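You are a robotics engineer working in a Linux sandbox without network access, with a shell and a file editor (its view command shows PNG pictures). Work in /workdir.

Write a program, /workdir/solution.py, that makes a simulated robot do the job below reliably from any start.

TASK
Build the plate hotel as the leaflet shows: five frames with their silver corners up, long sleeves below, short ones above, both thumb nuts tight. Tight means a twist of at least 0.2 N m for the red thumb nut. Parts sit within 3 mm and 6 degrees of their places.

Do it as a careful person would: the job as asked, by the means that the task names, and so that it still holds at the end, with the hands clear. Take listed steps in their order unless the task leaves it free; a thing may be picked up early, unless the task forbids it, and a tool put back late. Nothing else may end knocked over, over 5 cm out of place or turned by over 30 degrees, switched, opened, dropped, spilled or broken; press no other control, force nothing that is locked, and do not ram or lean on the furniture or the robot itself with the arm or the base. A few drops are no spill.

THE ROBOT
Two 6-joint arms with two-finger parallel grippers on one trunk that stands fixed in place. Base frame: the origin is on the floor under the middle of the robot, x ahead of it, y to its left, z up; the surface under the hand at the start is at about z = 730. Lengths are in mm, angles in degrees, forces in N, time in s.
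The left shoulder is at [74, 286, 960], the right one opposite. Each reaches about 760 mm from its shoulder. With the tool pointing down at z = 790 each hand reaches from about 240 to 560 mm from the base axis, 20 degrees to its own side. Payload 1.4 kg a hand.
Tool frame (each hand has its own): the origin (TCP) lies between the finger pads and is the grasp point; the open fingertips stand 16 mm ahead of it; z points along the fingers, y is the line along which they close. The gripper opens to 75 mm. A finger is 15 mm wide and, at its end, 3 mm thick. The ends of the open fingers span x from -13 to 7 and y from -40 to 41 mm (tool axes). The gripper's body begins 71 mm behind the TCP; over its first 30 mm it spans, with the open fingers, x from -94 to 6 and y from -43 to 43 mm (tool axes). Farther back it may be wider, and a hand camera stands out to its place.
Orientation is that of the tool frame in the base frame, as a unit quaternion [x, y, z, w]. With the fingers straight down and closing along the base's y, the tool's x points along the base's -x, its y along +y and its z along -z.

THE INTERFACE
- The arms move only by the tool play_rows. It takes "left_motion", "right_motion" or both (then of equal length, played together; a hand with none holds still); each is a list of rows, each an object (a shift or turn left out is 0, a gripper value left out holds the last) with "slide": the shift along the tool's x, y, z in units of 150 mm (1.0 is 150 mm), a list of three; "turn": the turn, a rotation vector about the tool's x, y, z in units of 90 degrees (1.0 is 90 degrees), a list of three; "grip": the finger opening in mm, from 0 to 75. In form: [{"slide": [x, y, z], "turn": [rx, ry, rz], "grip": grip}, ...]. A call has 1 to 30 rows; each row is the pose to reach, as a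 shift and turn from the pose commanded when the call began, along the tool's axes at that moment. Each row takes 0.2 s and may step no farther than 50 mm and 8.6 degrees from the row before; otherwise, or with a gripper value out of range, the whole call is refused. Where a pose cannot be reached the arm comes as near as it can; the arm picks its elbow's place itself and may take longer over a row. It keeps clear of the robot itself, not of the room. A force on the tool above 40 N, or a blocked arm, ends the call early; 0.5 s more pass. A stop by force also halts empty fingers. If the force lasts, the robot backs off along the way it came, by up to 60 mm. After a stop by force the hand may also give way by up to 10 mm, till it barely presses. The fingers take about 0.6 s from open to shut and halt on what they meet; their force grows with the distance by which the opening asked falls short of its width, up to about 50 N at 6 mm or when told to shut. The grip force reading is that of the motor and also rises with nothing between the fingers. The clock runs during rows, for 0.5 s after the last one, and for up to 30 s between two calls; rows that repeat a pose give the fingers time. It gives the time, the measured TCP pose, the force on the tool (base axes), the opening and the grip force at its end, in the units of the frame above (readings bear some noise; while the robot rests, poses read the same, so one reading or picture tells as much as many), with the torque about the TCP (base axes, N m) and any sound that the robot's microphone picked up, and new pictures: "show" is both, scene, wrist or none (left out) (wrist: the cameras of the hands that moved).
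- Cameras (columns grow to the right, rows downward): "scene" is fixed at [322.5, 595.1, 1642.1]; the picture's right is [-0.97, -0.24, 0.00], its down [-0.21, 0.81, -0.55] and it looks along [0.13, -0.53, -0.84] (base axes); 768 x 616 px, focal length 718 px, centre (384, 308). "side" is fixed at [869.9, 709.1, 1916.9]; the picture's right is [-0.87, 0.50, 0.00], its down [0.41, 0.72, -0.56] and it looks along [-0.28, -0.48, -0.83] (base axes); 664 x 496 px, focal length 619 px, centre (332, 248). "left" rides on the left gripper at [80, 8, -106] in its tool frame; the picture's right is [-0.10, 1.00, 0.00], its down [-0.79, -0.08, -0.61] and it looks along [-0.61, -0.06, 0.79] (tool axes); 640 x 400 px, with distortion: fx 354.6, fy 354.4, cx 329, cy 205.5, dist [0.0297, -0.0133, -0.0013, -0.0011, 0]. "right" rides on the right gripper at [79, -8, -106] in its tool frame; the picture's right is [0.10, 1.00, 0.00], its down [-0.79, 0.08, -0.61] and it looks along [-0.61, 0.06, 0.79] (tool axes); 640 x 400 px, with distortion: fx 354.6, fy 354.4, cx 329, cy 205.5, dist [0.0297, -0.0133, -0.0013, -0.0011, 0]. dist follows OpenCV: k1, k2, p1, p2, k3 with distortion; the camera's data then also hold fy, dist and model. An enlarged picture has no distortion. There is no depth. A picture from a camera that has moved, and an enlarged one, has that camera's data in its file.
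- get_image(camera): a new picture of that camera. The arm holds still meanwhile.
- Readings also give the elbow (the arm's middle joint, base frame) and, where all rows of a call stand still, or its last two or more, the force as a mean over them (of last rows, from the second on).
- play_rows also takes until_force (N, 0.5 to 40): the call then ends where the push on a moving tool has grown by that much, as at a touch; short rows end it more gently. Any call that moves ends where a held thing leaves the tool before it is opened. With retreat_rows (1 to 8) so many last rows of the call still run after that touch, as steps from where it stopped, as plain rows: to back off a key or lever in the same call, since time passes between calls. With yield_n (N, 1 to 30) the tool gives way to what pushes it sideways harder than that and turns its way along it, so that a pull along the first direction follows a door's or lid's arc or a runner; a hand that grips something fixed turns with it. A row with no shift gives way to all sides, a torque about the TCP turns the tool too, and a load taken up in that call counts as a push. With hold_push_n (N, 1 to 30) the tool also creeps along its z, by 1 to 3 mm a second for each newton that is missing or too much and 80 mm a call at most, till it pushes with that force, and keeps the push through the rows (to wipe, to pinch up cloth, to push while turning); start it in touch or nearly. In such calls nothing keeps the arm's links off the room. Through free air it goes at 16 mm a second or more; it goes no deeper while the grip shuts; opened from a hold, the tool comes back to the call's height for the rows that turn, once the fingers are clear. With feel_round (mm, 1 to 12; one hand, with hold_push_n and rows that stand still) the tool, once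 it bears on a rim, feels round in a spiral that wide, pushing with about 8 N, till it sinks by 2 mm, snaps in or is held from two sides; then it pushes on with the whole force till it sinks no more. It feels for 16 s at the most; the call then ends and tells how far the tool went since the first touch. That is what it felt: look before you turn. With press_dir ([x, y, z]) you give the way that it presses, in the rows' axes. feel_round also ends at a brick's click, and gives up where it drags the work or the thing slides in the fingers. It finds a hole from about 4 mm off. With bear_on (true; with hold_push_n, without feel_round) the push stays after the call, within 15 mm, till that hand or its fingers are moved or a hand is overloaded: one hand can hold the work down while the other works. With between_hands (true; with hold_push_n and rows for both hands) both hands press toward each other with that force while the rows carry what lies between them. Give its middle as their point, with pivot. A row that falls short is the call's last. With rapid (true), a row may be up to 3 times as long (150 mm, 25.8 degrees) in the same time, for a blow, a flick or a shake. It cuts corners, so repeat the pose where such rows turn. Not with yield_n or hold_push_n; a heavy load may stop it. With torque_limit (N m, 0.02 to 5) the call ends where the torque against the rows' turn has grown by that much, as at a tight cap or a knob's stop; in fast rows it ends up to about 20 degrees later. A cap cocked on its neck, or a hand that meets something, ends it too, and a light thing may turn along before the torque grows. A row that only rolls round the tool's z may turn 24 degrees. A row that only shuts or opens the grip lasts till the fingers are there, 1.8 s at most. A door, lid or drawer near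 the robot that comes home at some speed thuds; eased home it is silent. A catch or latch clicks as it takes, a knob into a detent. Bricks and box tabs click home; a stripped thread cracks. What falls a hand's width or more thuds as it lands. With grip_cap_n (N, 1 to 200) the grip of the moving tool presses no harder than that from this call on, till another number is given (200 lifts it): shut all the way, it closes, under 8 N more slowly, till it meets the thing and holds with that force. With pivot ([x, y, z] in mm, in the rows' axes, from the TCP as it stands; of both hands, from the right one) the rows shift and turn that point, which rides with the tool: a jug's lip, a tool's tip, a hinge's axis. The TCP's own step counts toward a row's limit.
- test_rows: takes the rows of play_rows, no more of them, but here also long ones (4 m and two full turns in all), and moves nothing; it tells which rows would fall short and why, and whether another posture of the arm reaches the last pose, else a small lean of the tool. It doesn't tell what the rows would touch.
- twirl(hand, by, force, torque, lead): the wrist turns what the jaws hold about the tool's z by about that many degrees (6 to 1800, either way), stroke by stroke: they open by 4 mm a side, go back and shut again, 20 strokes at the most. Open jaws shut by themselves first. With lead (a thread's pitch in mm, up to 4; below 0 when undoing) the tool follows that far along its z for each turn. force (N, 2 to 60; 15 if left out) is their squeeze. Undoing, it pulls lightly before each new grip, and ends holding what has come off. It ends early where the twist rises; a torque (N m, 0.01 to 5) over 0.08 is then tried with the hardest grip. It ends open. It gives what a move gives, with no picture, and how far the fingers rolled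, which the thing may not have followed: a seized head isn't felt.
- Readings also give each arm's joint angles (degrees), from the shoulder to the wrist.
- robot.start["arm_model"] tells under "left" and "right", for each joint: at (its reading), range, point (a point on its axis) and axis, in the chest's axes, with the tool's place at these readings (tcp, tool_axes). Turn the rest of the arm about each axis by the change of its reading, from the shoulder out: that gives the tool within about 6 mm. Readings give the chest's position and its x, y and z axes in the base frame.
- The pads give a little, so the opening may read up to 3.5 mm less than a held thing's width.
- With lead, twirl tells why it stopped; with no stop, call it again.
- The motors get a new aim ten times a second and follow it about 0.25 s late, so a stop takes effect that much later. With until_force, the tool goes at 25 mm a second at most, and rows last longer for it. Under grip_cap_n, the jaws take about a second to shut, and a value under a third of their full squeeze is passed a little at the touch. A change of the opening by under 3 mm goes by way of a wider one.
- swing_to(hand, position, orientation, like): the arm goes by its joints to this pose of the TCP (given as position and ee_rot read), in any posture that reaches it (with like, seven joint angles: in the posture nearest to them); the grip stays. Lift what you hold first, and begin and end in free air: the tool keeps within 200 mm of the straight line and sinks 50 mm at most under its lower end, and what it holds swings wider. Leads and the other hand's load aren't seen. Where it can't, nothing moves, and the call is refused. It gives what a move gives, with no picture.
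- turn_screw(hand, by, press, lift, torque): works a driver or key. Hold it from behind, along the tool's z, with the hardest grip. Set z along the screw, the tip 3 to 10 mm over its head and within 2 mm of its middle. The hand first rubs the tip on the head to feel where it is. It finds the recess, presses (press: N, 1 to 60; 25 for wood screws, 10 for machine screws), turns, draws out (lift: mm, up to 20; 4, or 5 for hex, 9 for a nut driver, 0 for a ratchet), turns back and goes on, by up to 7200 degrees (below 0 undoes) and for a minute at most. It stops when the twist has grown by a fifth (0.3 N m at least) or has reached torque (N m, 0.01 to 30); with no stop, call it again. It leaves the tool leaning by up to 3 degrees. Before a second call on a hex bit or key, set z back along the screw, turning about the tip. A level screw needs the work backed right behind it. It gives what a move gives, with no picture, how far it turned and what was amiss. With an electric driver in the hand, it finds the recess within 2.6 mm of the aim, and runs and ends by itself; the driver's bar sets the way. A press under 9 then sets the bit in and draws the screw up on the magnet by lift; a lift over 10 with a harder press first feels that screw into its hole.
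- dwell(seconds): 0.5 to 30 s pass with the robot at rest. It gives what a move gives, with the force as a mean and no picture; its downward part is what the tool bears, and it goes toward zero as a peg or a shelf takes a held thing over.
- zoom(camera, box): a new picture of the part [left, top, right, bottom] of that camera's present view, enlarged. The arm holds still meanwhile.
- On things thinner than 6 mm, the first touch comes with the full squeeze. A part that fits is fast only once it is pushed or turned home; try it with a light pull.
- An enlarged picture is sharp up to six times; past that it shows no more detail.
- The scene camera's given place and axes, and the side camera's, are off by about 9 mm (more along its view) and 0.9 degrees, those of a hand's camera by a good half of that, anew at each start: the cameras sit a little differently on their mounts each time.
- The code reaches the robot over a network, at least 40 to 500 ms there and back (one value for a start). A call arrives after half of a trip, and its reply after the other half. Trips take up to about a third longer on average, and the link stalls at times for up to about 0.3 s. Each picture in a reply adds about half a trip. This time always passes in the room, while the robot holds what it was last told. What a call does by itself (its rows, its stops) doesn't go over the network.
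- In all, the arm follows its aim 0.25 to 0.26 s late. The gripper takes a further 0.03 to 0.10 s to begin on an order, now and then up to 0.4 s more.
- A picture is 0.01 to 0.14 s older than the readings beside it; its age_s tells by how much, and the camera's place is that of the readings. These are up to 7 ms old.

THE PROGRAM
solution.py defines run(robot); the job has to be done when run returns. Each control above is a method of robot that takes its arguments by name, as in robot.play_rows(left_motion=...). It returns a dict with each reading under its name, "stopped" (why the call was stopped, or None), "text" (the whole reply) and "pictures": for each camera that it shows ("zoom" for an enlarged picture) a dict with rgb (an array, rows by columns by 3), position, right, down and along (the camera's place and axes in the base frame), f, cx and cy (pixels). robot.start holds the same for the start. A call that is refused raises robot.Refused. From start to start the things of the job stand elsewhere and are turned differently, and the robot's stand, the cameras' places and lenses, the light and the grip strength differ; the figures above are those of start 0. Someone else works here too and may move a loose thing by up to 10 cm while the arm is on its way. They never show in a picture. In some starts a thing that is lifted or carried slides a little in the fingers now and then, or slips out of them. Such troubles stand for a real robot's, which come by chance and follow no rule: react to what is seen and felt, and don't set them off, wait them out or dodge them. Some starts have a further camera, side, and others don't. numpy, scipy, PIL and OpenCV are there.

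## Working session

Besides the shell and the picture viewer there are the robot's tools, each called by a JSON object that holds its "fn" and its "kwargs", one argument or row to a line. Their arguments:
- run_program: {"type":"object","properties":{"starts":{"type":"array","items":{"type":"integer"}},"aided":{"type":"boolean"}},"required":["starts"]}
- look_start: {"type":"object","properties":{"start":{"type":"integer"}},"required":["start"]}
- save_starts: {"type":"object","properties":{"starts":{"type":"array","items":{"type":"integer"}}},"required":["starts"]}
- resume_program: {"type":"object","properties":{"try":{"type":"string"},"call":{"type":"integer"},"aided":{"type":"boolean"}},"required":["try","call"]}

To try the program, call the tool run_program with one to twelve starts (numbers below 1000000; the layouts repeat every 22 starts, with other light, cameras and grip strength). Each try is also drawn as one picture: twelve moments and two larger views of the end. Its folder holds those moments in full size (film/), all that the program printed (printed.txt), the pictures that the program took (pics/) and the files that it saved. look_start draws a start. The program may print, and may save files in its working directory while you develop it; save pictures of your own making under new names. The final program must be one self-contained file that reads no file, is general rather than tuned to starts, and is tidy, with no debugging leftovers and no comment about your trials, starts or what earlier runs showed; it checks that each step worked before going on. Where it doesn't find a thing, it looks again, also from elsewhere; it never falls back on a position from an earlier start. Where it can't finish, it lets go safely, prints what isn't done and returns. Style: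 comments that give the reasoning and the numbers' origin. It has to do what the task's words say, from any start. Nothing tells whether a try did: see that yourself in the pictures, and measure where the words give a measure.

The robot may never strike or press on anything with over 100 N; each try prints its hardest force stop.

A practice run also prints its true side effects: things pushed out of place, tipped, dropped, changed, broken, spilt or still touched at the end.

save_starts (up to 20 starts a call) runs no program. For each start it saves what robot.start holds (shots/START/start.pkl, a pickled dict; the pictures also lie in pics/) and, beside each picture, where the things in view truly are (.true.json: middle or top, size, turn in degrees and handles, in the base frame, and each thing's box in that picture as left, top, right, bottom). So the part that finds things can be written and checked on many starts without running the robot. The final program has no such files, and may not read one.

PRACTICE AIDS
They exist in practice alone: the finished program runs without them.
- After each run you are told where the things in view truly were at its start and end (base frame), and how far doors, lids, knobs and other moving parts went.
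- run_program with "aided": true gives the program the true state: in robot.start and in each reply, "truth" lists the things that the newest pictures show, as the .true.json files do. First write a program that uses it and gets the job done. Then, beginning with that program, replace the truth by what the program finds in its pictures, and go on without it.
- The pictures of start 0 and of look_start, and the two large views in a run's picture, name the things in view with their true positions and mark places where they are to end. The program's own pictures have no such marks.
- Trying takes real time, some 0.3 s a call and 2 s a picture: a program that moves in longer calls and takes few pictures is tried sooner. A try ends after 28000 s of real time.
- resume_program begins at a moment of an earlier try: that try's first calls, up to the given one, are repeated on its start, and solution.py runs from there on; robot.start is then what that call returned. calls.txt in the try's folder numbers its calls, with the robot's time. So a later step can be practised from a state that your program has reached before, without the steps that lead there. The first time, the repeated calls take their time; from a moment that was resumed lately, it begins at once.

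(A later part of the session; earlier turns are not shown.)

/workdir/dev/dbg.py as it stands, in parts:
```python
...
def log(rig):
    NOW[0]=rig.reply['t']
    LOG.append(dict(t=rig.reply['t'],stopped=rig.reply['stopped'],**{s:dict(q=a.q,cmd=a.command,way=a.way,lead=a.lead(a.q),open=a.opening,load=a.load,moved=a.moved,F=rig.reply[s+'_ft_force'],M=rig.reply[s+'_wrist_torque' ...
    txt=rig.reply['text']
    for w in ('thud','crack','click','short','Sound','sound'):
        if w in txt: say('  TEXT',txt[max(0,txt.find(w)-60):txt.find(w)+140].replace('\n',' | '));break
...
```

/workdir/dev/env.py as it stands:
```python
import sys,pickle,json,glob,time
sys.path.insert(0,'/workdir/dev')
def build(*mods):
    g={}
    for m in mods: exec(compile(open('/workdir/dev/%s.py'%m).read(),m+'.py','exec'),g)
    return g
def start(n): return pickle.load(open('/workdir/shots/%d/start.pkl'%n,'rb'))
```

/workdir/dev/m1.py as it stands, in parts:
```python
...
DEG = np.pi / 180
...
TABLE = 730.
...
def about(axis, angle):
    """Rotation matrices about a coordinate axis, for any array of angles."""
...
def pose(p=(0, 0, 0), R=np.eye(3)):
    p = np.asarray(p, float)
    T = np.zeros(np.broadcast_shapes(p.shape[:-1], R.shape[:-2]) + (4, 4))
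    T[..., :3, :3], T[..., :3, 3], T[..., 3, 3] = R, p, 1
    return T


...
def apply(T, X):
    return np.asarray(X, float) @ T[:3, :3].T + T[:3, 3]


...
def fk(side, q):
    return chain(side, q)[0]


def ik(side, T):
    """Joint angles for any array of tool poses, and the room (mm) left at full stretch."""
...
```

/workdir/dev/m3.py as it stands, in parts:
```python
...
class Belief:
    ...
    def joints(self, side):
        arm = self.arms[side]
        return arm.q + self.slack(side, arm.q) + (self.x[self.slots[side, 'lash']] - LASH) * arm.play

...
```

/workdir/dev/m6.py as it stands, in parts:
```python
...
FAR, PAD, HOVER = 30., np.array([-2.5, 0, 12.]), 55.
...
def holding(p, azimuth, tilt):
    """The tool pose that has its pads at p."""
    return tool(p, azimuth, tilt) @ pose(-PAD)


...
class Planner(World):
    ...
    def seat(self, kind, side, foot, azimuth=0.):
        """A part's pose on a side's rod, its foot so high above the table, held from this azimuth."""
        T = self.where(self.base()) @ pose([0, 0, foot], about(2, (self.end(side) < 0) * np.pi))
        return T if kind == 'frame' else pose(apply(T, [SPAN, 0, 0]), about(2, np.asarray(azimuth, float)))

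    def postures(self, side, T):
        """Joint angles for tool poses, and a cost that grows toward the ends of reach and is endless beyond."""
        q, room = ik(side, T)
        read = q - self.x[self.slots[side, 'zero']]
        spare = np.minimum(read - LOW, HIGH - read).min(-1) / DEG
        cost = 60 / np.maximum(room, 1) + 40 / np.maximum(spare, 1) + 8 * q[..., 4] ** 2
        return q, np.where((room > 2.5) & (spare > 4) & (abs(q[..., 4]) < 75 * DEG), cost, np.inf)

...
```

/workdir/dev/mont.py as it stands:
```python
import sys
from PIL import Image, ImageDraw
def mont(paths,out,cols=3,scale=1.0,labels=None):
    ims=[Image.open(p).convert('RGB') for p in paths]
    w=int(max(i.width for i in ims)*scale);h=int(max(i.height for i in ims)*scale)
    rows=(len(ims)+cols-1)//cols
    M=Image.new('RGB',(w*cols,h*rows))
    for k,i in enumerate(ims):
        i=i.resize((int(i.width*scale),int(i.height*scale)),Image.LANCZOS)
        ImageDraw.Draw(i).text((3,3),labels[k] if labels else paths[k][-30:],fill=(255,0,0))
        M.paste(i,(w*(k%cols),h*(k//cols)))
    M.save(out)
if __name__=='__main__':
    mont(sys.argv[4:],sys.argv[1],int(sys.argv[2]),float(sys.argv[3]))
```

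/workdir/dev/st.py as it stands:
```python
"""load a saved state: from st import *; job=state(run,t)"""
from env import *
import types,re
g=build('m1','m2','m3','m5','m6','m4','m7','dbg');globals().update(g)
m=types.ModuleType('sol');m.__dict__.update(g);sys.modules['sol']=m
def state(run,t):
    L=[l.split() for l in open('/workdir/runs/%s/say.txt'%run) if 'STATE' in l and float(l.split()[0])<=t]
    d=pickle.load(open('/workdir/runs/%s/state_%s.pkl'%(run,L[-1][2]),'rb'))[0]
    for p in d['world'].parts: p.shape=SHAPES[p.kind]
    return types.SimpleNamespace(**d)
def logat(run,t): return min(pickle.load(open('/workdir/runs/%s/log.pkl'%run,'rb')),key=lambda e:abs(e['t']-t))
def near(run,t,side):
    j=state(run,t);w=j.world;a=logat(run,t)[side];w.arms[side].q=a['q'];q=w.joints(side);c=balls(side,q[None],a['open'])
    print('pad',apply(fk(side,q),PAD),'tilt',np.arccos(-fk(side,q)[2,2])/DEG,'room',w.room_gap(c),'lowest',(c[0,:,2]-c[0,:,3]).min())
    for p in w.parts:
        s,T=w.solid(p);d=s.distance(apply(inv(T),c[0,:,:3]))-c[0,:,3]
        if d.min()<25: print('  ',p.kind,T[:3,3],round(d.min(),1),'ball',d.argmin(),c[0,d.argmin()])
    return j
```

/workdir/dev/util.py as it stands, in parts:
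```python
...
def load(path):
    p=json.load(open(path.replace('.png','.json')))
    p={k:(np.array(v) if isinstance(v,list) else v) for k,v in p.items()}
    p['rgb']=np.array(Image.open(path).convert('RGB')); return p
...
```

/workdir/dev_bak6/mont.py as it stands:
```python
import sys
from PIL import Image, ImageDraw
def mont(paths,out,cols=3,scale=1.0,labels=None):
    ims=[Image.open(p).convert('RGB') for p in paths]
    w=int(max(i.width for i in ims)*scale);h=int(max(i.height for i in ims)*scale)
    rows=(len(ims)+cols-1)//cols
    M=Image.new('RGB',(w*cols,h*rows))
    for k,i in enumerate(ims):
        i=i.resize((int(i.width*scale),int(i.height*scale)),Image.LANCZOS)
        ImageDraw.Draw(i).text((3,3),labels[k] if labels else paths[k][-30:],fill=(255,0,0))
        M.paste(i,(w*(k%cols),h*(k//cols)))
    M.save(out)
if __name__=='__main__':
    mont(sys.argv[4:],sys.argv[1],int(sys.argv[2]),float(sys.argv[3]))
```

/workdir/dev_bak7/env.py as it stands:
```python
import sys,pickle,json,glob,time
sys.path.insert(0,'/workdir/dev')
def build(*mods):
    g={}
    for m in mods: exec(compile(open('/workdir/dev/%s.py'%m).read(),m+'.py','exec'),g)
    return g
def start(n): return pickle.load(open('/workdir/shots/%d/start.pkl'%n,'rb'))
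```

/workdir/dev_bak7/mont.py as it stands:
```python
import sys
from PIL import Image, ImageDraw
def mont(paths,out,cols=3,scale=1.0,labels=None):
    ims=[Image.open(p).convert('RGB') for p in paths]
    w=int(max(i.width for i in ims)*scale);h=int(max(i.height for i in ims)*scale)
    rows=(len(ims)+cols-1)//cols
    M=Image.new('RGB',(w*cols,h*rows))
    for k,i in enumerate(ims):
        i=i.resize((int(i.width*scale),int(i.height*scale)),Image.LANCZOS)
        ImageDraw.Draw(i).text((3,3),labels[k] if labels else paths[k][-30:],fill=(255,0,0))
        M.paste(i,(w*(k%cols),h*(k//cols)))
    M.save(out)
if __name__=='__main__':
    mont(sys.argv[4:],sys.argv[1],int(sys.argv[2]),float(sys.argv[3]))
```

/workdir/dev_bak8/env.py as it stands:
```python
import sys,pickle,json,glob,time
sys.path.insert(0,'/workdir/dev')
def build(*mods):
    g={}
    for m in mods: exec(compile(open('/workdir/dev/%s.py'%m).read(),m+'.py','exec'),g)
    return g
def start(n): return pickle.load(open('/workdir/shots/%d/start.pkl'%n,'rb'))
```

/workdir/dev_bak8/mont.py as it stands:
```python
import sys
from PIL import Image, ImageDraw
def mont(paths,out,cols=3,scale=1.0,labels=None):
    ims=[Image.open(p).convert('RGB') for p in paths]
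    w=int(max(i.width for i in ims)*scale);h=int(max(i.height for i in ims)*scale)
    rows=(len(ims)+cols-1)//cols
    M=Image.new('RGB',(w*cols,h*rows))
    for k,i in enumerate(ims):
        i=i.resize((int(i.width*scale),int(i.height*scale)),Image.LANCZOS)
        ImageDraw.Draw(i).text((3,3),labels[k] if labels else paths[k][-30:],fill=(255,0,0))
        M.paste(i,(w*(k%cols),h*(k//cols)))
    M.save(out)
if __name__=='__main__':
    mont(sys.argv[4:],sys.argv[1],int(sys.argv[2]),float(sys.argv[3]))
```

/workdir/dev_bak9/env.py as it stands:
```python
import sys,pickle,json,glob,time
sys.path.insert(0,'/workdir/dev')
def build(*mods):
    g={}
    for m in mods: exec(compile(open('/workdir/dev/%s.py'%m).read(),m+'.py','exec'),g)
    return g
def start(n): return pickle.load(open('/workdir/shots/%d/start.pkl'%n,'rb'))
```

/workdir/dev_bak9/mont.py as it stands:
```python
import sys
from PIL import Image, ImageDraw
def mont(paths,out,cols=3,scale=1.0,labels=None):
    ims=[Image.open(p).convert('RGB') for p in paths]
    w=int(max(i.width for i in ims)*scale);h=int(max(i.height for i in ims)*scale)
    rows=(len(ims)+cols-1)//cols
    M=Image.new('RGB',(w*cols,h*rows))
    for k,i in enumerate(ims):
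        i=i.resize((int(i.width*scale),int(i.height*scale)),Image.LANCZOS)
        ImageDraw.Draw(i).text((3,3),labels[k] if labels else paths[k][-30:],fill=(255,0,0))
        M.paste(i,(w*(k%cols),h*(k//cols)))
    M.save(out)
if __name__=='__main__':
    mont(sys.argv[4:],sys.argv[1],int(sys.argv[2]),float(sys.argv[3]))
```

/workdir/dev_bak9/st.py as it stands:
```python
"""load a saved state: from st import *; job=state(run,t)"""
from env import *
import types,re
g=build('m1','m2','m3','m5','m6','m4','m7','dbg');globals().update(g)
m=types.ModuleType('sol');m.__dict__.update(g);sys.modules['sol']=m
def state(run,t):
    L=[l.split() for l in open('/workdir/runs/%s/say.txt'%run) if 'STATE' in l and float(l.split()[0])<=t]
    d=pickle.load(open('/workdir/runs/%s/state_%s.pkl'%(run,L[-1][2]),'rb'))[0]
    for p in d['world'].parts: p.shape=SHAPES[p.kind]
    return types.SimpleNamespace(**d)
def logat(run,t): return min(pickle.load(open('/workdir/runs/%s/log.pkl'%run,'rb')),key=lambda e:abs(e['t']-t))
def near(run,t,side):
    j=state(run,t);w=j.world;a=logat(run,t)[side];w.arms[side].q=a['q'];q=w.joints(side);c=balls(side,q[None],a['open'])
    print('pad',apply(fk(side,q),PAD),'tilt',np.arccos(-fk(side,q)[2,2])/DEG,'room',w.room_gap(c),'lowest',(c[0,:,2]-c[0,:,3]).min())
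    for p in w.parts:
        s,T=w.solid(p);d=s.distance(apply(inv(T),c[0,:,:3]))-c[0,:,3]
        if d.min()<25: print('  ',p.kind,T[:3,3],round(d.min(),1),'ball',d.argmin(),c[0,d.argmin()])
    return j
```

View /tmp/m.png

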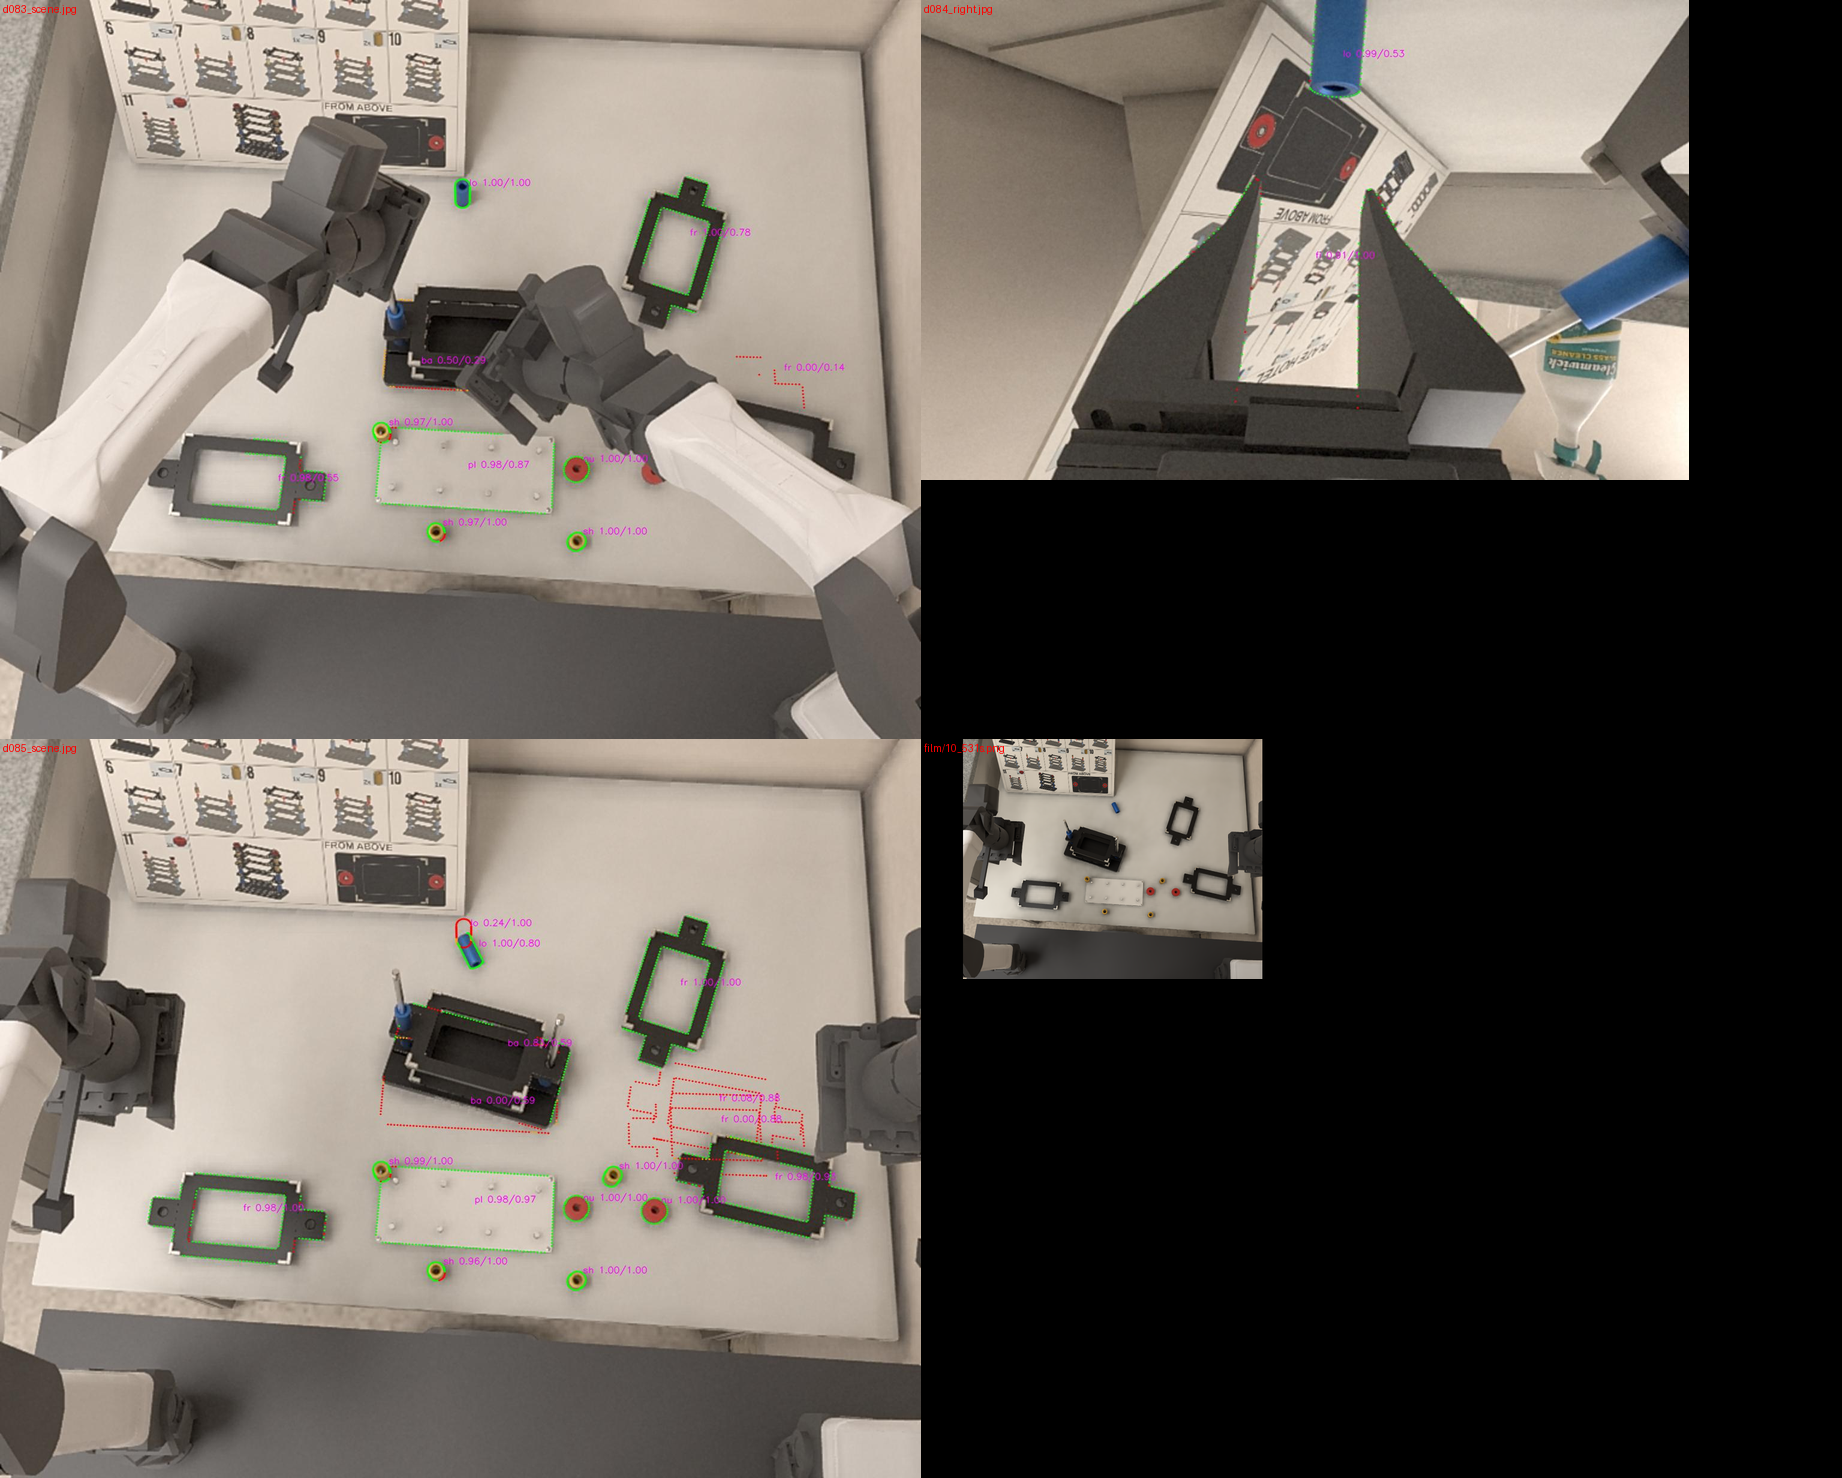

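```bash
cd /workdir; for s in 51 53 55; do grep -B3 -A12 "not seen in the hand" runs/022_start$s/say.txt | grep -v trim | cut -c1-170; echo; done; rm -f /tmp/m.png; f() { n=$(grep -B1 "not seen in the hand" runs/$1/say.txt | head -1 | awk '{printf "%03d",$3}'); ls runs/$1/d${n}_*; }; python3 dev/mont.py /tmp/m.png 2 0.6 $(f 022_start51) $(f 022_start53) $(f 022_start55) $(f 021_start15)
```

```text
 418.8   shut 46.2 56.3
 422.6     pic 72 left  fr!0.55/0.73 fr!0.50/0.73 |base [ 2.87 13.87  0.49  1.71]
 422.6 MISHAP the frame is not seen in the hand
 422.6 STATE 222 6 False
 433.3     pic 73 left  fi0.96/1.00 fr!0.58/0.21 |base [ 2.84 13.9   0.49  1.71]
 437.9 STATE 230 6 True
 437.9     pic 74 scene  
 437.9 station 0 [524.88   3.7 ] 89.69 14.39 best 14.39 stay 14.39 []
 437.9 take frame left [638.78 306.28 729.95] cost 6.88 tilt 39.99 width 47 pitch 0
 445.1     pic 75 left  fi0.98/1.00 |base [ 2.84 13.72  0.49  1.69]
 445.1   way up frame 0.91 0.74
 454.2   shut 46.2 56.1

  61.6   shut 16.6 57.0
  65.0     pic 19 right  lo!0.37/0.55 lo!0.46/0.55 |base [ 8.51 -8.6   0.03 -1.3 ] |long [  6.92 -11.68  -0.39  -0.44]
  65.0 MISHAP the long sleeve is not seen in the hand
  65.0 STATE 38 0 False
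  73.6     pic 20 right  fi0.96/1.00 nu!0.00/0.18 |base [ 8.6  -8.64  0.03 -1.32]
  78.0 STATE 46 0 True
  78.0     pic 21 scene  
  78.0 station 0 [462.55  -2.69] 88.68 24.22 best 24.22 stay 24.22 [('long', array([558., -71.]), 3.0)]
  78.0 fetch to [ 240. -100.  730.] -90.0 0
  78.0 take long left [558.29 -71.46 729.47] cost 3.18 tilt 38.0 width 18.0 pitch 0
  86.6     pic 22 left  fi0.97/1.00 |base [ 8.95 -8.9   0.04 -1.38]

 237.6   shut 46.0 56.9
 241.0     pic 47 left  fr!0.59/0.70 fr!0.51/0.70 |base [-0.43  6.38  0.88  0.03] |frame [-2.46  5.42  0.07  0.44]
 241.0 MISHAP the frame is not seen in the hand
 241.0 STATE 143 3 False
 249.8     pic 48 left  fi0.97/1.00 |base [-0.48  6.5   0.88  0.06]
 254.0 STATE 151 3 True
 254.0     pic 49 scene  nu!0.00/0.20
 254.0 station 0 [479.83 -25.57] 90.09 0.19 best 0.19 stay 0.19 []
 254.0 take frame left [570.86 233.58 729.93] cost 6.29 tilt 39.99 width 47 pitch 0
 260.5     pic 50 left  fi0.96/1.00 |base [-0.03  5.42  0.89  0.1 ]
 260.5   way up frame 0.92 0.73
 268.0   shut 46.0 57.1
```

View /tmp/m.png

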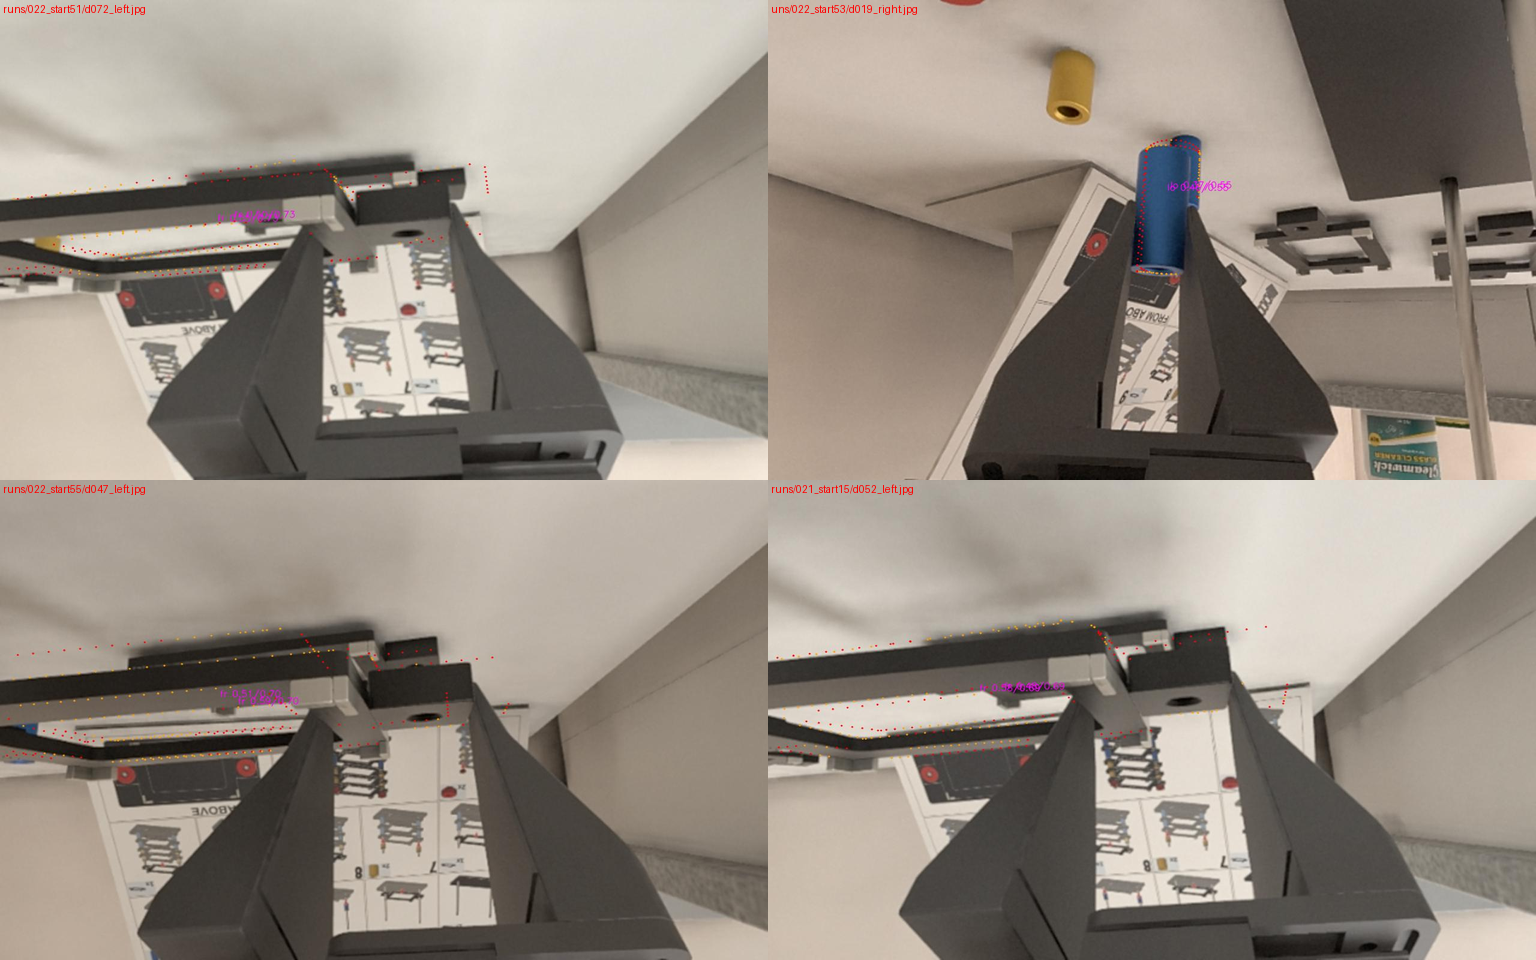

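```bash
cd /workdir; grep -B14 -A3 "MISHAP" runs/022_start58/say.txt | cut -c1-190; echo;  sed -n '/screw left/,$p' runs/022_start64/say.txt | grep -B12 -A2 "MISHAP" | cut -c1-190; grep -h "screw " runs/022*/say.txt
```

```text
 904.8    trim [-1.26 -0.75 -1.37] [-0.41  0.18 -0.06]
 906.0    trim [ 1.84  0.21 -2.41] [-0.1   0.06 -0.7 ]
 910.2   turned 208.29 51.93 26.3 16.3 [ 0.42 -0.04] [-1.46  1.03  1.66] twist 0.02 0.05 
 912.2   turned 208.29 24.43 26.3 16.8 [ 0.37 -0.41] [-1.97 -0.07  2.34] twist 0.07 0.05 
 914.2   turned 208.29 -3.07 26.3 16.7 [-0.07 -0.36] [-2.15 -0.94  1.66] twist 0.02 0.05 
 916.8   turned 208.29 -30.57 26.3 16.5 [-0.02 -0.26] [-1.48 -1.72  0.45] twist 0.02 0.05 
 923.4    trim [0.54 0.18 3.26] [ 0.15 -0.45  0.28]
 925.0    trim [ 0.46 -0.04  0.32] [-0.54  0.31 -0.71]
 929.2   turned 207.95 51.93 26.3 16.6 [ 0.75 -0.16] [-0.71  1.01  2.02] twist 0.01 0.05 
 931.2   turned 207.95 24.43 26.3 16.2 [ 0.95 -0.82] [-1.18 -0.12  2.41] twist -0.01 0.05 
 933.3   turned 207.95 -3.07 26.3 15.8 [ 0.49 -0.98] [-1.45 -0.84  1.89] twist 0.04 0.05 
 935.7   turned 207.95 -30.57 26.3 16.1 [ 0.39 -1.58] [-0.68 -1.98  0.55] twist 0.04 0.05 
 942.4    trim [ 0.58 -0.71  2.75] [ 0.22 -0.53  0.25]
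 943.9    trim [ 0.2  -0.57 -0.68] [-0.46  0.27 -0.53]
 948.4 MISHAP stopped in row 9 (right hand): the held thing left the tool; the commanded pose is now the measured one
 948.4 STATE 601 14 False
 954.4 STATE 605 14 True
 954.4     pic 187 scene  

1494.2   turned 207.02 -22.84 26.1 16.8 [-0.87 -2.07] [-1.64 -1.18 -2.46] twist 0.02 0.04 
1496.4   turned 207.02 -52.84 26.1 17.1 [-1.56 -2.29] [-1.07 -2.52 -3.7 ] twist 0.03 0.04 
1499.2   turned 207.02 -82.84 26.5 17.1 [ 0.04 -3.44] [ 1.67 -1.27 -3.04] twist -0.02 0.04 
1506.1    trim [0.39 0.47 2.16] [ 0.16 -0.33 -0.14]
1507.1    trim [-0.21  0.47 -0.56] [ 0.36  0.2  -0.42]
1511.7   turned 206.64 7.16 26.1 16.2 [-0.79 -1.3 ] [-1.55  0.38  0.76] twist 0.04 0.04 
1513.9   turned 206.64 -22.84 26.1 17.6 [-0.68 -2.2 ] [-1.07 -1.23  0.14] twist 0.05 0.04 
1516.1   turned 206.64 -52.84 26.1 17.4 [-1.4 -2.9] [-0.2  -2.61 -0.62] twist 0.02 0.04 
1518.9   turned 206.64 -82.84 26.1 17.2 [-0.73 -3.86] [ 2.17 -1.8  -0.96] twist 0.04 0.04 
1525.8    trim [0.1  0.38 2.6 ] [ 0.07 -0.36  0.06]
1527.2    trim [-0.87  1.31 -1.83] [-0.16  0.44 -0.3 ]
1528.2    trim [ 1.34  0.01 -5.72] [-0.08  0.41 -0.55]
1531.3 MISHAP the fingers missed the thumb nut
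1531.3 STATE 857 15 False
1537.4 STATE 861 15 True
--
1564.9   turned 205.96 -22.82 26.1 16.1 [-0.31 -0.13] [-1.94 -0.73 -1.68] twist 0.03 0.06 
1567.3   turned 205.96 -52.82 26.1 16.2 [-0.69 -0.67] [-1.12 -2.22 -2.88] twist 0.03 0.06 
1569.9   turned 205.96 -82.82 26.1 16.5 [ 0.49 -1.22] [ 0.83 -1.39 -2.78] twist 0.04 0.06 
1576.8    trim [-0.08  0.54  2.31] [ 0.27 -0.15  0.2 ]
1578.4    trim [ 1.5  -0.16  4.53] [-0.63 -0.38  0.21]
1580.4    trim [-2.31  1.46  6.69] [-1.4   1.11 -0.2 ]
1585.6   turned 205.59 7.18 26.5 17.4 [-1.39 -1.91] [-0.72  0.42 -6.78] twist -0.0 0.06 
1587.8   turned 205.59 -22.82 26.5 17.4 [-1.31 -3.04] [-0.33 -1.   -7.35] twist 0.02 0.06 
1590.0   turned 205.59 -52.82 26.5 17.1 [-2.19 -3.99] [ 0.44 -2.31 -8.65] twist 0.05 0.06 
1592.6   turned 205.59 -82.82 26.5 17.1 [-1.67 -4.34] [ 1.95 -1.3  -8.52] twist -0.0 0.06 
1599.4    trim [-0.47 -0.18  2.03] [ 0.17 -0.18  0.15]
1600.7    trim [-0.24 -0.02 -0.18] [-0.26  0.11  0.01]
1605.6 MISHAP stopped in row 10 (left hand): the held thing left the tool; the commanded pose is now the measured one
1605.6 STATE 892 15 False
1611.9 STATE 896 15 True
 906.6 screw right 93.92 -36.08 209.35 46.0
1304.4 screw right 93.91 -36.09 206.86 46.0
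1575.9 screw left 49.55 -90.45 209.49 38.0
 851.6 screw right 103.02 -46.98 210.0 30.0
1236.8 screw left 46.8 -103.2 210.05 38.0
 844.1 screw right 83.43 -36.57 209.15 52.0
1338.3 screw left 37.36 -82.64 209.18 46.0
 845.2 screw right 99.32 -50.68 209.93 30.0
1251.1 screw left 45.13 -104.87 209.65 46.0
 775.0 screw right 79.43 -30.57 209.08 52.0
 954.4 screw right 79.41 -30.59 207.69 52.0
1291.9 screw left 35.33 -74.67 209.13 52.0
1134.8 screw right 90.11 -59.89 209.43 30.0
1594.0 screw left 32.19 -107.81 209.55 52.0
 914.0 screw right 105.47 -44.53 209.75 30.0
1313.0 screw left 49.46 -100.54 209.83 30.0
 838.0 screw right 82.43 -37.57 209.63 52.0
1297.6 screw left 37.16 -82.84 209.74 52.0
1537.4 screw left 37.18 -82.82 207.02 52.0
1611.9 screw left 37.15 -82.85 205.91 52.0
```

```bash
cd /workdir/dev; cat > c3.py <<'EOF'
from st import *
for run,side,t0,t1 in(('022_start58','right',935,949),('022_start64','left',1592,1606),('022_start64','left',1518,1532)):
  L=pickle.load(open('/workdir/runs/%s/log.pkl'%run,'rb'));j=state(run,t0);w=j.world;S=w.seat('nut',side,202)
  for e in L:
   if t0<e['t']<t1:
    a=e[side];w.arms[side].q=a['q'];q=w.joints(side);T=fk(side,q);az=np.arctan2(T[1,2],T[0,2])
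    print(e['t'],'az',round(az/DEG),'q',q/DEG,'lag',(a['cmd']-a['q'])/DEG,'pad',(apply(T,PAD)-S[:3,3])@about(2,az),'open',a['open'],'room',ik(side,T)[1].round(1))
  print()
for r in(420,470,520,550,570,585):
  for tilt in(22,30,38,46,52):
    az=np.arange(-75,76,5)*DEG;T=pose([60+r,-300,TABLE+209],about(2,az))@holding((3,0,14.5),0,tilt*DEG);q,room=ik('right',T);c=w.postures('right',T)[1]
    print(r,tilt,[5*((c<25)&(room>m)).sum()-5 for m in(2.5,8,12,20)],end=' | ')
  print()
EOF
python3 c3.py
```

```text
935.7 az -30 q [ 35.11  55.83 -54.49  60.66  45.58  52.46] lag [ 0.32  1.88 -1.14  0.63  1.    1.61] pad [-2.65  0.9  22.34] open 26.3 room 9.2
937.1 az -30 q [ 35.06  55.59 -54.18  60.54  45.56  52.41] lag [ 0.36  2.12 -1.45  0.74  1.02  1.67] pad [-2.5   0.28 22.97] open 42.5 room 9.5
942.4 az 79 q [ 14.13  56.37 -54.66  60.42 -45.53 -52.97] lag [-0.4   1.3  -0.8   0.74 -0.88 -0.97] pad [ 1.26 -0.03 18.42] open 42.5 room 9.1
943.9 az 80 q [ 13.91  55.91 -54.38  60.25 -46.4  -53.93] lag [-0.46  0.45 -0.28  0.17 -1.16 -0.59] pad [ 1.12 -0.3  22.82] open 42.5 room 9.4
945.9 az 81 q [ 13.49  55.89 -54.63  61.27 -47.45 -54.  ] lag [-0.04  0.47 -0.02 -0.86 -0.11 -0.52] pad [-1.52  1.91 24.76] open 25.2 room 9.1
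948.4 az 52 q [ 17.73  34.08 -15.59  25.2  -26.49 -22.76] lag [ 0.93  0.07  1.   -3.15  1.2   0.98] pad [-6.21  1.93 31.81] open 0.0 room 70.6

1592.6 az -84 q [-12.1   58.16 -57.18  67.46  47.52  60.79] lag [ 0.61  0.45 -0.14  0.34  1.32  0.77] pad [ 2.31 -1.46  9.24] open 26.5 room 7.1
1593.6 az -83 q [-11.69  58.62 -58.1   68.08  47.98  61.43] lag [ 0.19 -0.    0.78 -0.28  0.87  0.13] pad [-0.23  0.43 10.11] open 42.5 room 6.4
1599.4 az 37 q [-34.31  56.76 -55.54  66.26 -48.1  -60.81] lag [-0.29  1.83 -1.66  1.47 -0.96 -0.83] pad [-3.44 -2.1  15.72] open 42.5 room 8.4
1600.7 az 37 q [-34.5   57.13 -56.53  67.   -48.71 -60.97] lag [-0.39 -0.37  0.99 -0.74 -1.08  0.16] pad [-3.72 -2.08 17.94] open 42.5 room 7.6
1602.9 az 38 q [-34.92  56.6  -56.54  67.62 -50.41 -60.94] lag [ 0.02  0.16  1.   -1.37  0.62  0.13] pad [-4.33  0.57 25.28] open 25.0 room 7.6
1605.6 az 8 q [-30.84  31.56 -11.39  25.13 -29.09 -24.98] lag [ 1.14  0.15  1.2  -3.66  1.28  0.61] pad [-10.73  -1.06  28.18] open 0.0 room 80.4

1518.9 az -83 q [-11.38  57.47 -57.32  67.45  48.48  59.99] lag [ 0.4   1.66 -1.22  1.15  0.57  1.7 ] pad [-1.62  0.59 18.14] open 26.1 room 7.0
1519.9 az -83 q [-11.39  58.61 -59.6   69.15  48.44  61.26] lag [ 0.4   0.52  1.06 -0.56  0.61  0.43] pad [-1.89  1.06 17.82] open 42.1 room 5.4
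1525.8 az 37 q [-33.88  57.62 -57.36  67.56 -47.94 -60.92] lag [-0.21  1.24 -0.58  0.58 -0.9  -0.57] pad [-0.05 -0.08 15.84] open 42.1 room 7.0
1527.2 az 37 q [-34.11  58.42 -59.54  68.75 -48.76 -61.37] lag [-0.34 -0.8   2.18 -1.19 -1.17 -0.49] pad [ 0.15 -1.42 20.27] open 42.1 room 5.5
1528.2 az 38 q [-34.08  57.85 -59.63  69.6  -48.78 -61.79] lag [-0.03  0.56  0.09  0.46  0.02 -0.64] pad [-0.45  1.15 25.12] open 42.1 room 5.4
1531.3 az 38 q [-34.14  58.91 -62.39  71.62 -49.54 -62.33] lag [ 0.03 -0.49  2.86 -1.56  0.79 -0.1 ] pad [ 0.52  2.28 29.27] open 0.0 room 3.8

420 22 [150, 150, 150, 150] | 420 30 [150, 150, 150, 150] | 420 38 [150, 150, 150, 150] | 420 46 [150, 150, 150, 150] | 420 52 [150, 150, 150, 150] | 
470 22 [130, 130, 130, 130] | 470 30 [140, 140, 140, 140] | 470 38 [150, 150, 150, 150] | 470 46 [150, 150, 150, 150] | 470 52 [150, 150, 150, 150] | 
520 22 [40, -5, -5, -5] | 520 30 [110, 100, 90, 80] | 520 38 [120, 120, 120, 110] | 520 46 [130, 130, 130, 120] | 520 52 [140, 140, 130, 130] | 
550 22 [-5, -5, -5, -5] | 550 30 [60, 40, 30, -5] | 550 38 [100, 90, 90, 80] | 550 46 [120, 110, 110, 100] | 550 52 [120, 120, 120, 110] | 
570 22 [-5, -5, -5, -5] | 570 30 [-5, -5, -5, -5] | 570 38 [80, 70, 60, 50] | 570 46 [100, 100, 90, 90] | 570 52 [110, 110, 110, 100] | 
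585 22 [-5, -5, -5, -5] | 585 30 [-5, -5, -5, -5] | 585 38 [60, 50, 40, 10] | 585 46 [90, 90, 80, 70] | 585 52 [100, 100, 100, 90] | 
```

```bash
cd /workdir; grep -B22 -A3 "MISHAP" runs/022_start49/say.txt | grep -v "trim\|rod rod\|left  fr\|right  fr\|obs"| cut -c1-190; echo ======; grep -B8 -A2 "MISHAP" runs/022_start54/say.txt | cut -c1-190; echo =====; grep -B50 -A2 "MISHAP the short" runs/022_start64/say.txt | grep -v "trim" | cut -c1-190; echo; grep -B8 -A1 "MISHAP the fingers" runs/022_start46/say.txt | cut -c1-190;  grep -B8 -A1 "MISHAP the fingers missed" runs/022_start65/say.txt | cut -c1-190
```

```text
 753.6   left 2.8 moved 3.85
 753.6     pic 164 left zoom fr0.99/0.90 rod1.00/1.00 rod1.00/0.78
 760.3   left 1.26 moved 5.41
 762.6    sank [ 1.13  0.1   0.7   2.57 -0.03  2.32] [-0.05  2.98  0.24  0.48 -0.42  0.08]
 765.4    sank [ 4.84 -0.18 -0.06  7.16 -0.38  0.36] [ 0.1   2.37  1.55  2.05 -2.1   0.42]
 768.0    sank [ 9.39 -2.66  0.27 14.79 -3.17 -0.86] [ 0.06  3.02  1.35  5.07 -0.5  -2.58]
 770.9    sank [  8.3    5.84 -10.48  13.03   5.35  -6.49] [-0.25  1.92  0.95  2.47  0.97 -0.97]
 773.5   sunk [ 11.16   7.63 -12.2   16.75   7.02  -7.24] [ 0.02  2.87  1.57  5.04  0.8  -2.48]
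 782.3     pic 168 left zoom fr1.00/0.86 rod!0.00/0.95
 784.9 MISHAP the frame does not go on its rod
 784.9 STATE 500 12 False
 802.3     pic 169 right  fi1.00/1.00
 806.6 STATE 510 12 True
--
1245.2   turned 207.12 33.92 25.9 39.5 [-0.07 -0.27] [-0.02 -0.04 -1.44] twist 0.03 0.05 
1246.8   turned 207.12 23.92 25.9 39.6 [-0.19 -0.53] [-0.23 -0.23 -1.13] twist 0.03 0.05 
1248.5   turned 207.12 13.92 25.9 39.7 [ 0.15 -0.28] [ 0.2  -0.1  -0.99] twist 0.02 0.05 
1261.4   turned 207.02 67.92 25.9 19.5 [18.49  6.74] [ 16.49 -20.1   44.18] twist 0.01 0.05 
1267.5   turned 206.94 33.92 26.2 39.3 [ 0.18 -0.24] [-0.04  0.09 -1.12] twist 0.02 0.05 
1269.1   turned 206.94 23.92 26.2 39.8 [ 0.37 -0.61] [-0.03 -0.33 -0.81] twist 0.01 0.05 
1270.8   turned 206.94 13.92 26.2 39.4 [ 0.52 -0.73] [ 0.14 -0.48 -0.71] twist -0.0 0.05 
1281.9   turned 206.85 67.92 26.2 19.6 [-3.5  -2.77] [-2.12  0.72 -1.41] twist -0.01 0.05 
1284.0   turned 206.85 41.92 26.2 19.0 [-4.58 -2.87] [-3.1   0.37 -1.89] twist 0.05 0.05 
1286.0   turned 206.85 15.92 26.2 18.7 [-4.83 -2.19] [-3.   -0.31 -1.3 ] twist 0.07 0.05 
1288.1   turned 206.85 -10.08 26.2 19.1 [-4.52 -1.52] [-2.37 -0.87 -2.03] twist 0.05 0.05 
1290.6   turned 206.85 -36.08 26.2 18.1 [-2.61 -0.41] [-0.86  0.2  -2.02] twist -0.0 0.05 
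1297.7 held up [ 0.03 -1.58  4.57 -1.77 -0.06  0.06]
1297.7 MISHAP the right arm is held up
1297.7 STATE 788 14 False
1304.4 STATE 792 14 True
1304.4     pic 188 scene  
======
 378.0 station 0 [569.2    4.05] 90.52 56.46 best 56.46 stay 56.46 []
 378.0 take frame right [ 499.45 -349.66  730.07] cost 6.47 tilt 40.0 width 47 pitch 0
 390.4     pic 74 right  fi0.98/1.00 |base [1.05 7.01 0.11 1.5 ]
 390.4   way up frame 0.88 0.71
 395.1    trim [ 3.49 -0.47  0.91] [-0.33 -0.75  0.31]
 396.5    trim [ 3.19 -0.52  0.57] [-0.34 -0.61  0.33]
 398.3    trim [ 1.97 -0.06 -0.37] [-0.23 -0.38  0.31]
 400.3    trim [-3.22  1.84 -3.29] [0.26 1.01 0.35]
 400.3 MISHAP the fingers do not get round the frame
 400.3 STATE 223 6 False
 407.3 STATE 227 6 True
=====
 431.5   found at 118.04 118.0
 431.5 STATE 274 7 True
 431.5     pic 93 scene  
 431.5 station 0 [578.01  -2.59] 89.55 63.73 best 63.73 stay 63.73 []
 431.5 take short right [ 440.68 -400.54  730.06] cost 1.72 tilt 38.0 width 18.0 pitch 0
 443.1     pic 94 right  fi0.97/1.00 nu!0.00/0.17 |base [-1.    7.32  0.1   0.54]
 449.0   shut 16.8 57.7
 452.4     pic 95 right  sh1.00/0.50 |base [-1.    7.32  0.1   0.54] |short [6.33 3.25 1.09 0.55]
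 461.7     pic 96 right  sh0.99/0.50 |base [-0.99  7.32  0.1   0.54] |short [2.33 6.59 0.79 0.11]
 461.7     pic 97 right rod lo0.98/0.18 rod1.00/1.00 |base [-1.07  6.7   0.1   0.9 ] |short [2.3  7.34 1.08 0.01]
 461.7     pic 98 left obs sh1.00/0.40 |base [-1.08  6.67  0.1   0.96] |short [0.75 6.43 1.48 0.33]
 461.7     pic 99 left zoom sh1.00/0.45 rod1.00/0.67 |base [-1.    6.65  0.1   0.95] |short [0.81 6.43 1.56 0.25]
 464.3   left 0.56 moved 3.39
 465.9    sank [ -0.54   0.16 -10.23] [-0.04  1.66 -0.18  0.13  0.05 -0.03]
 465.9    sank [ -0.54   0.16 -10.23] [-0.04  1.66 -0.18  0.13  0.05 -0.03]
 465.9   sunk [ -0.54   0.16 -10.23] [-0.04  1.66 -0.18  0.13  0.05 -0.03]
 468.8   down to 130.5 seat 130.0 130.39 [-0.1  -0.07  0.03  0.02 -0.19 -0.09]
 474.2     pic 100 left confirm sh0.97/0.86 |base [-1.44  6.4   0.1   0.8 ]
 474.2   found at 130.36 130.0
 474.2 STATE 301 8 True
 474.2     pic 101 scene  sh!0.00/0.53
 474.2 station 0 [577.03  -2.93] 89.81 62.11 best 62.11 stay 62.11 []
 474.2 take short left [335.71  31.64 730.21] cost 1.79 tilt 38.0 width 18.0 pitch 0
 484.7     pic 102 left  fi0.96/1.00 ba!0.55/0.69
 492.1   shut 16.8 58.2
 495.7     pic 103 left  sh1.00/0.53 |short [-1.    0.9   0.01 -0.25]
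 506.1     pic 104 left  sh1.00/0.53 |short [ 1.07  6.26  0.59 -0.34]
 506.1     pic 105 left rod sh!0.00/0.84 rod0.75/1.00 |short [ 1.26  6.65  0.65 -0.37]
 506.1     pic 106 right obs sh1.00/0.40 |short [-0.85  7.68  0.88  0.17]
 506.1     pic 107 right zoom sh1.00/0.45 rod!0.00/0.66 |short [-0.8   7.72  0.74  0.32]
 514.5     pic 108 left  sh1.00/0.53 |short [-0.54  8.23  0.21  0.2 ]
 514.5     pic 109 left rod sh!0.00/0.84 rod0.62/1.00 |short [-0.6   8.13  0.19  0.21]
 514.5     pic 110 right obs sh1.00/0.36 |short [-1.38  7.96  0.53  0.09]
 514.5     pic 111 right zoom sh1.00/0.45 rod!0.00/0.67 |short [-1.47  8.05  0.49 -0.1 ]
 522.8     pic 112 left  sh1.00/0.53 |short [-0.16  7.82  1.23 -0.12]
 522.8     pic 113 left rod sh!0.00/0.84 rod0.88/1.00 |short [-0.16  7.83  1.23 -0.12]
 522.8     pic 114 right obs sh0.99/0.36 |short [ 0.27  7.39  1.18 -0.3 ]
 522.8     pic 115 right zoom sh0.99/0.41 rod!0.00/0.66 |short [ 0.38  7.34  1.09 -0.47]
 531.5     pic 116 left  sh1.00/0.53 |short [ 0.45  7.02  0.19 -0.21]
 531.5     pic 117 left rod sh!0.00/0.84 rod0.75/1.00 |short [ 0.48  7.07  0.19 -0.21]
 531.5     pic 118 right obs sh1.00/0.53 |short [-0.96  7.22  0.47 -0.04]
 531.5     pic 119 right zoom sh1.00/0.59 rod!0.00/0.64 |short [-1.01  7.27  0.41 -0.32]
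 534.5 MISHAP the short sleeve does not go on its rod
 534.5 STATE 344 8 False
 551.2     pic 120 left  fi0.97/1.00

 129.3 station 0 [516.57  46.21] 94.45 86.1 best 86.1 stay 86.1 [('short', array([671.,  67.]), 50.0)]
 129.3 fetch to [340. -20. 730.] -45.0 0
 129.3 take short left [671.28  66.99 729.44] cost 49.8 tilt 54.0 width 18.0 pitch 0
 143.7     pic 26 left  fi0.98/1.00 fr!0.27/0.45 fr!0.56/0.45 |base [-6.23  5.57  0.11  1.43]
 148.2    trim [-2.42  0.5   0.81] [0.13 0.58 0.11]
 149.9    trim [-2.33  0.84  0.13] [ 0.43 -0.   -0.49]
 151.1    trim [ 2.7  -0.45  4.29] [-0.04 -1.07 -0.18]
 152.8    trim [-0.6   0.35  8.88] [ 0.24  0.07 -0.17]
 152.8 MISHAP the fingers do not get round the short sleeve
 152.8 STATE 77 0 False
 310.1 take frame right [ 397.2  -257.81  730.08] cost 6.6 tilt 34.0 width 47 pitch 0
 322.6     pic 58 right  fi0.97/1.00 |base [-11.3   -7.56   0.11  -0.14]
 322.6   way up frame 0.74 0.58
 327.0    trim [-6.71  0.31 -5.04] [0.05 1.8  0.21]
 328.4    trim [-5.63  0.1  -4.04] [0.02 1.69 0.18]
 330.9    trim [-1.24 -0.07 -2.05] [ 0.26  0.47 -0.5 ]
 332.0    trim [-1.24  0.08 -1.64] [ 0.25  0.45 -0.39]
 333.2   shut 0.0
 333.2 MISHAP the fingers missed the frame
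 333.2 STATE 194 3 False
```

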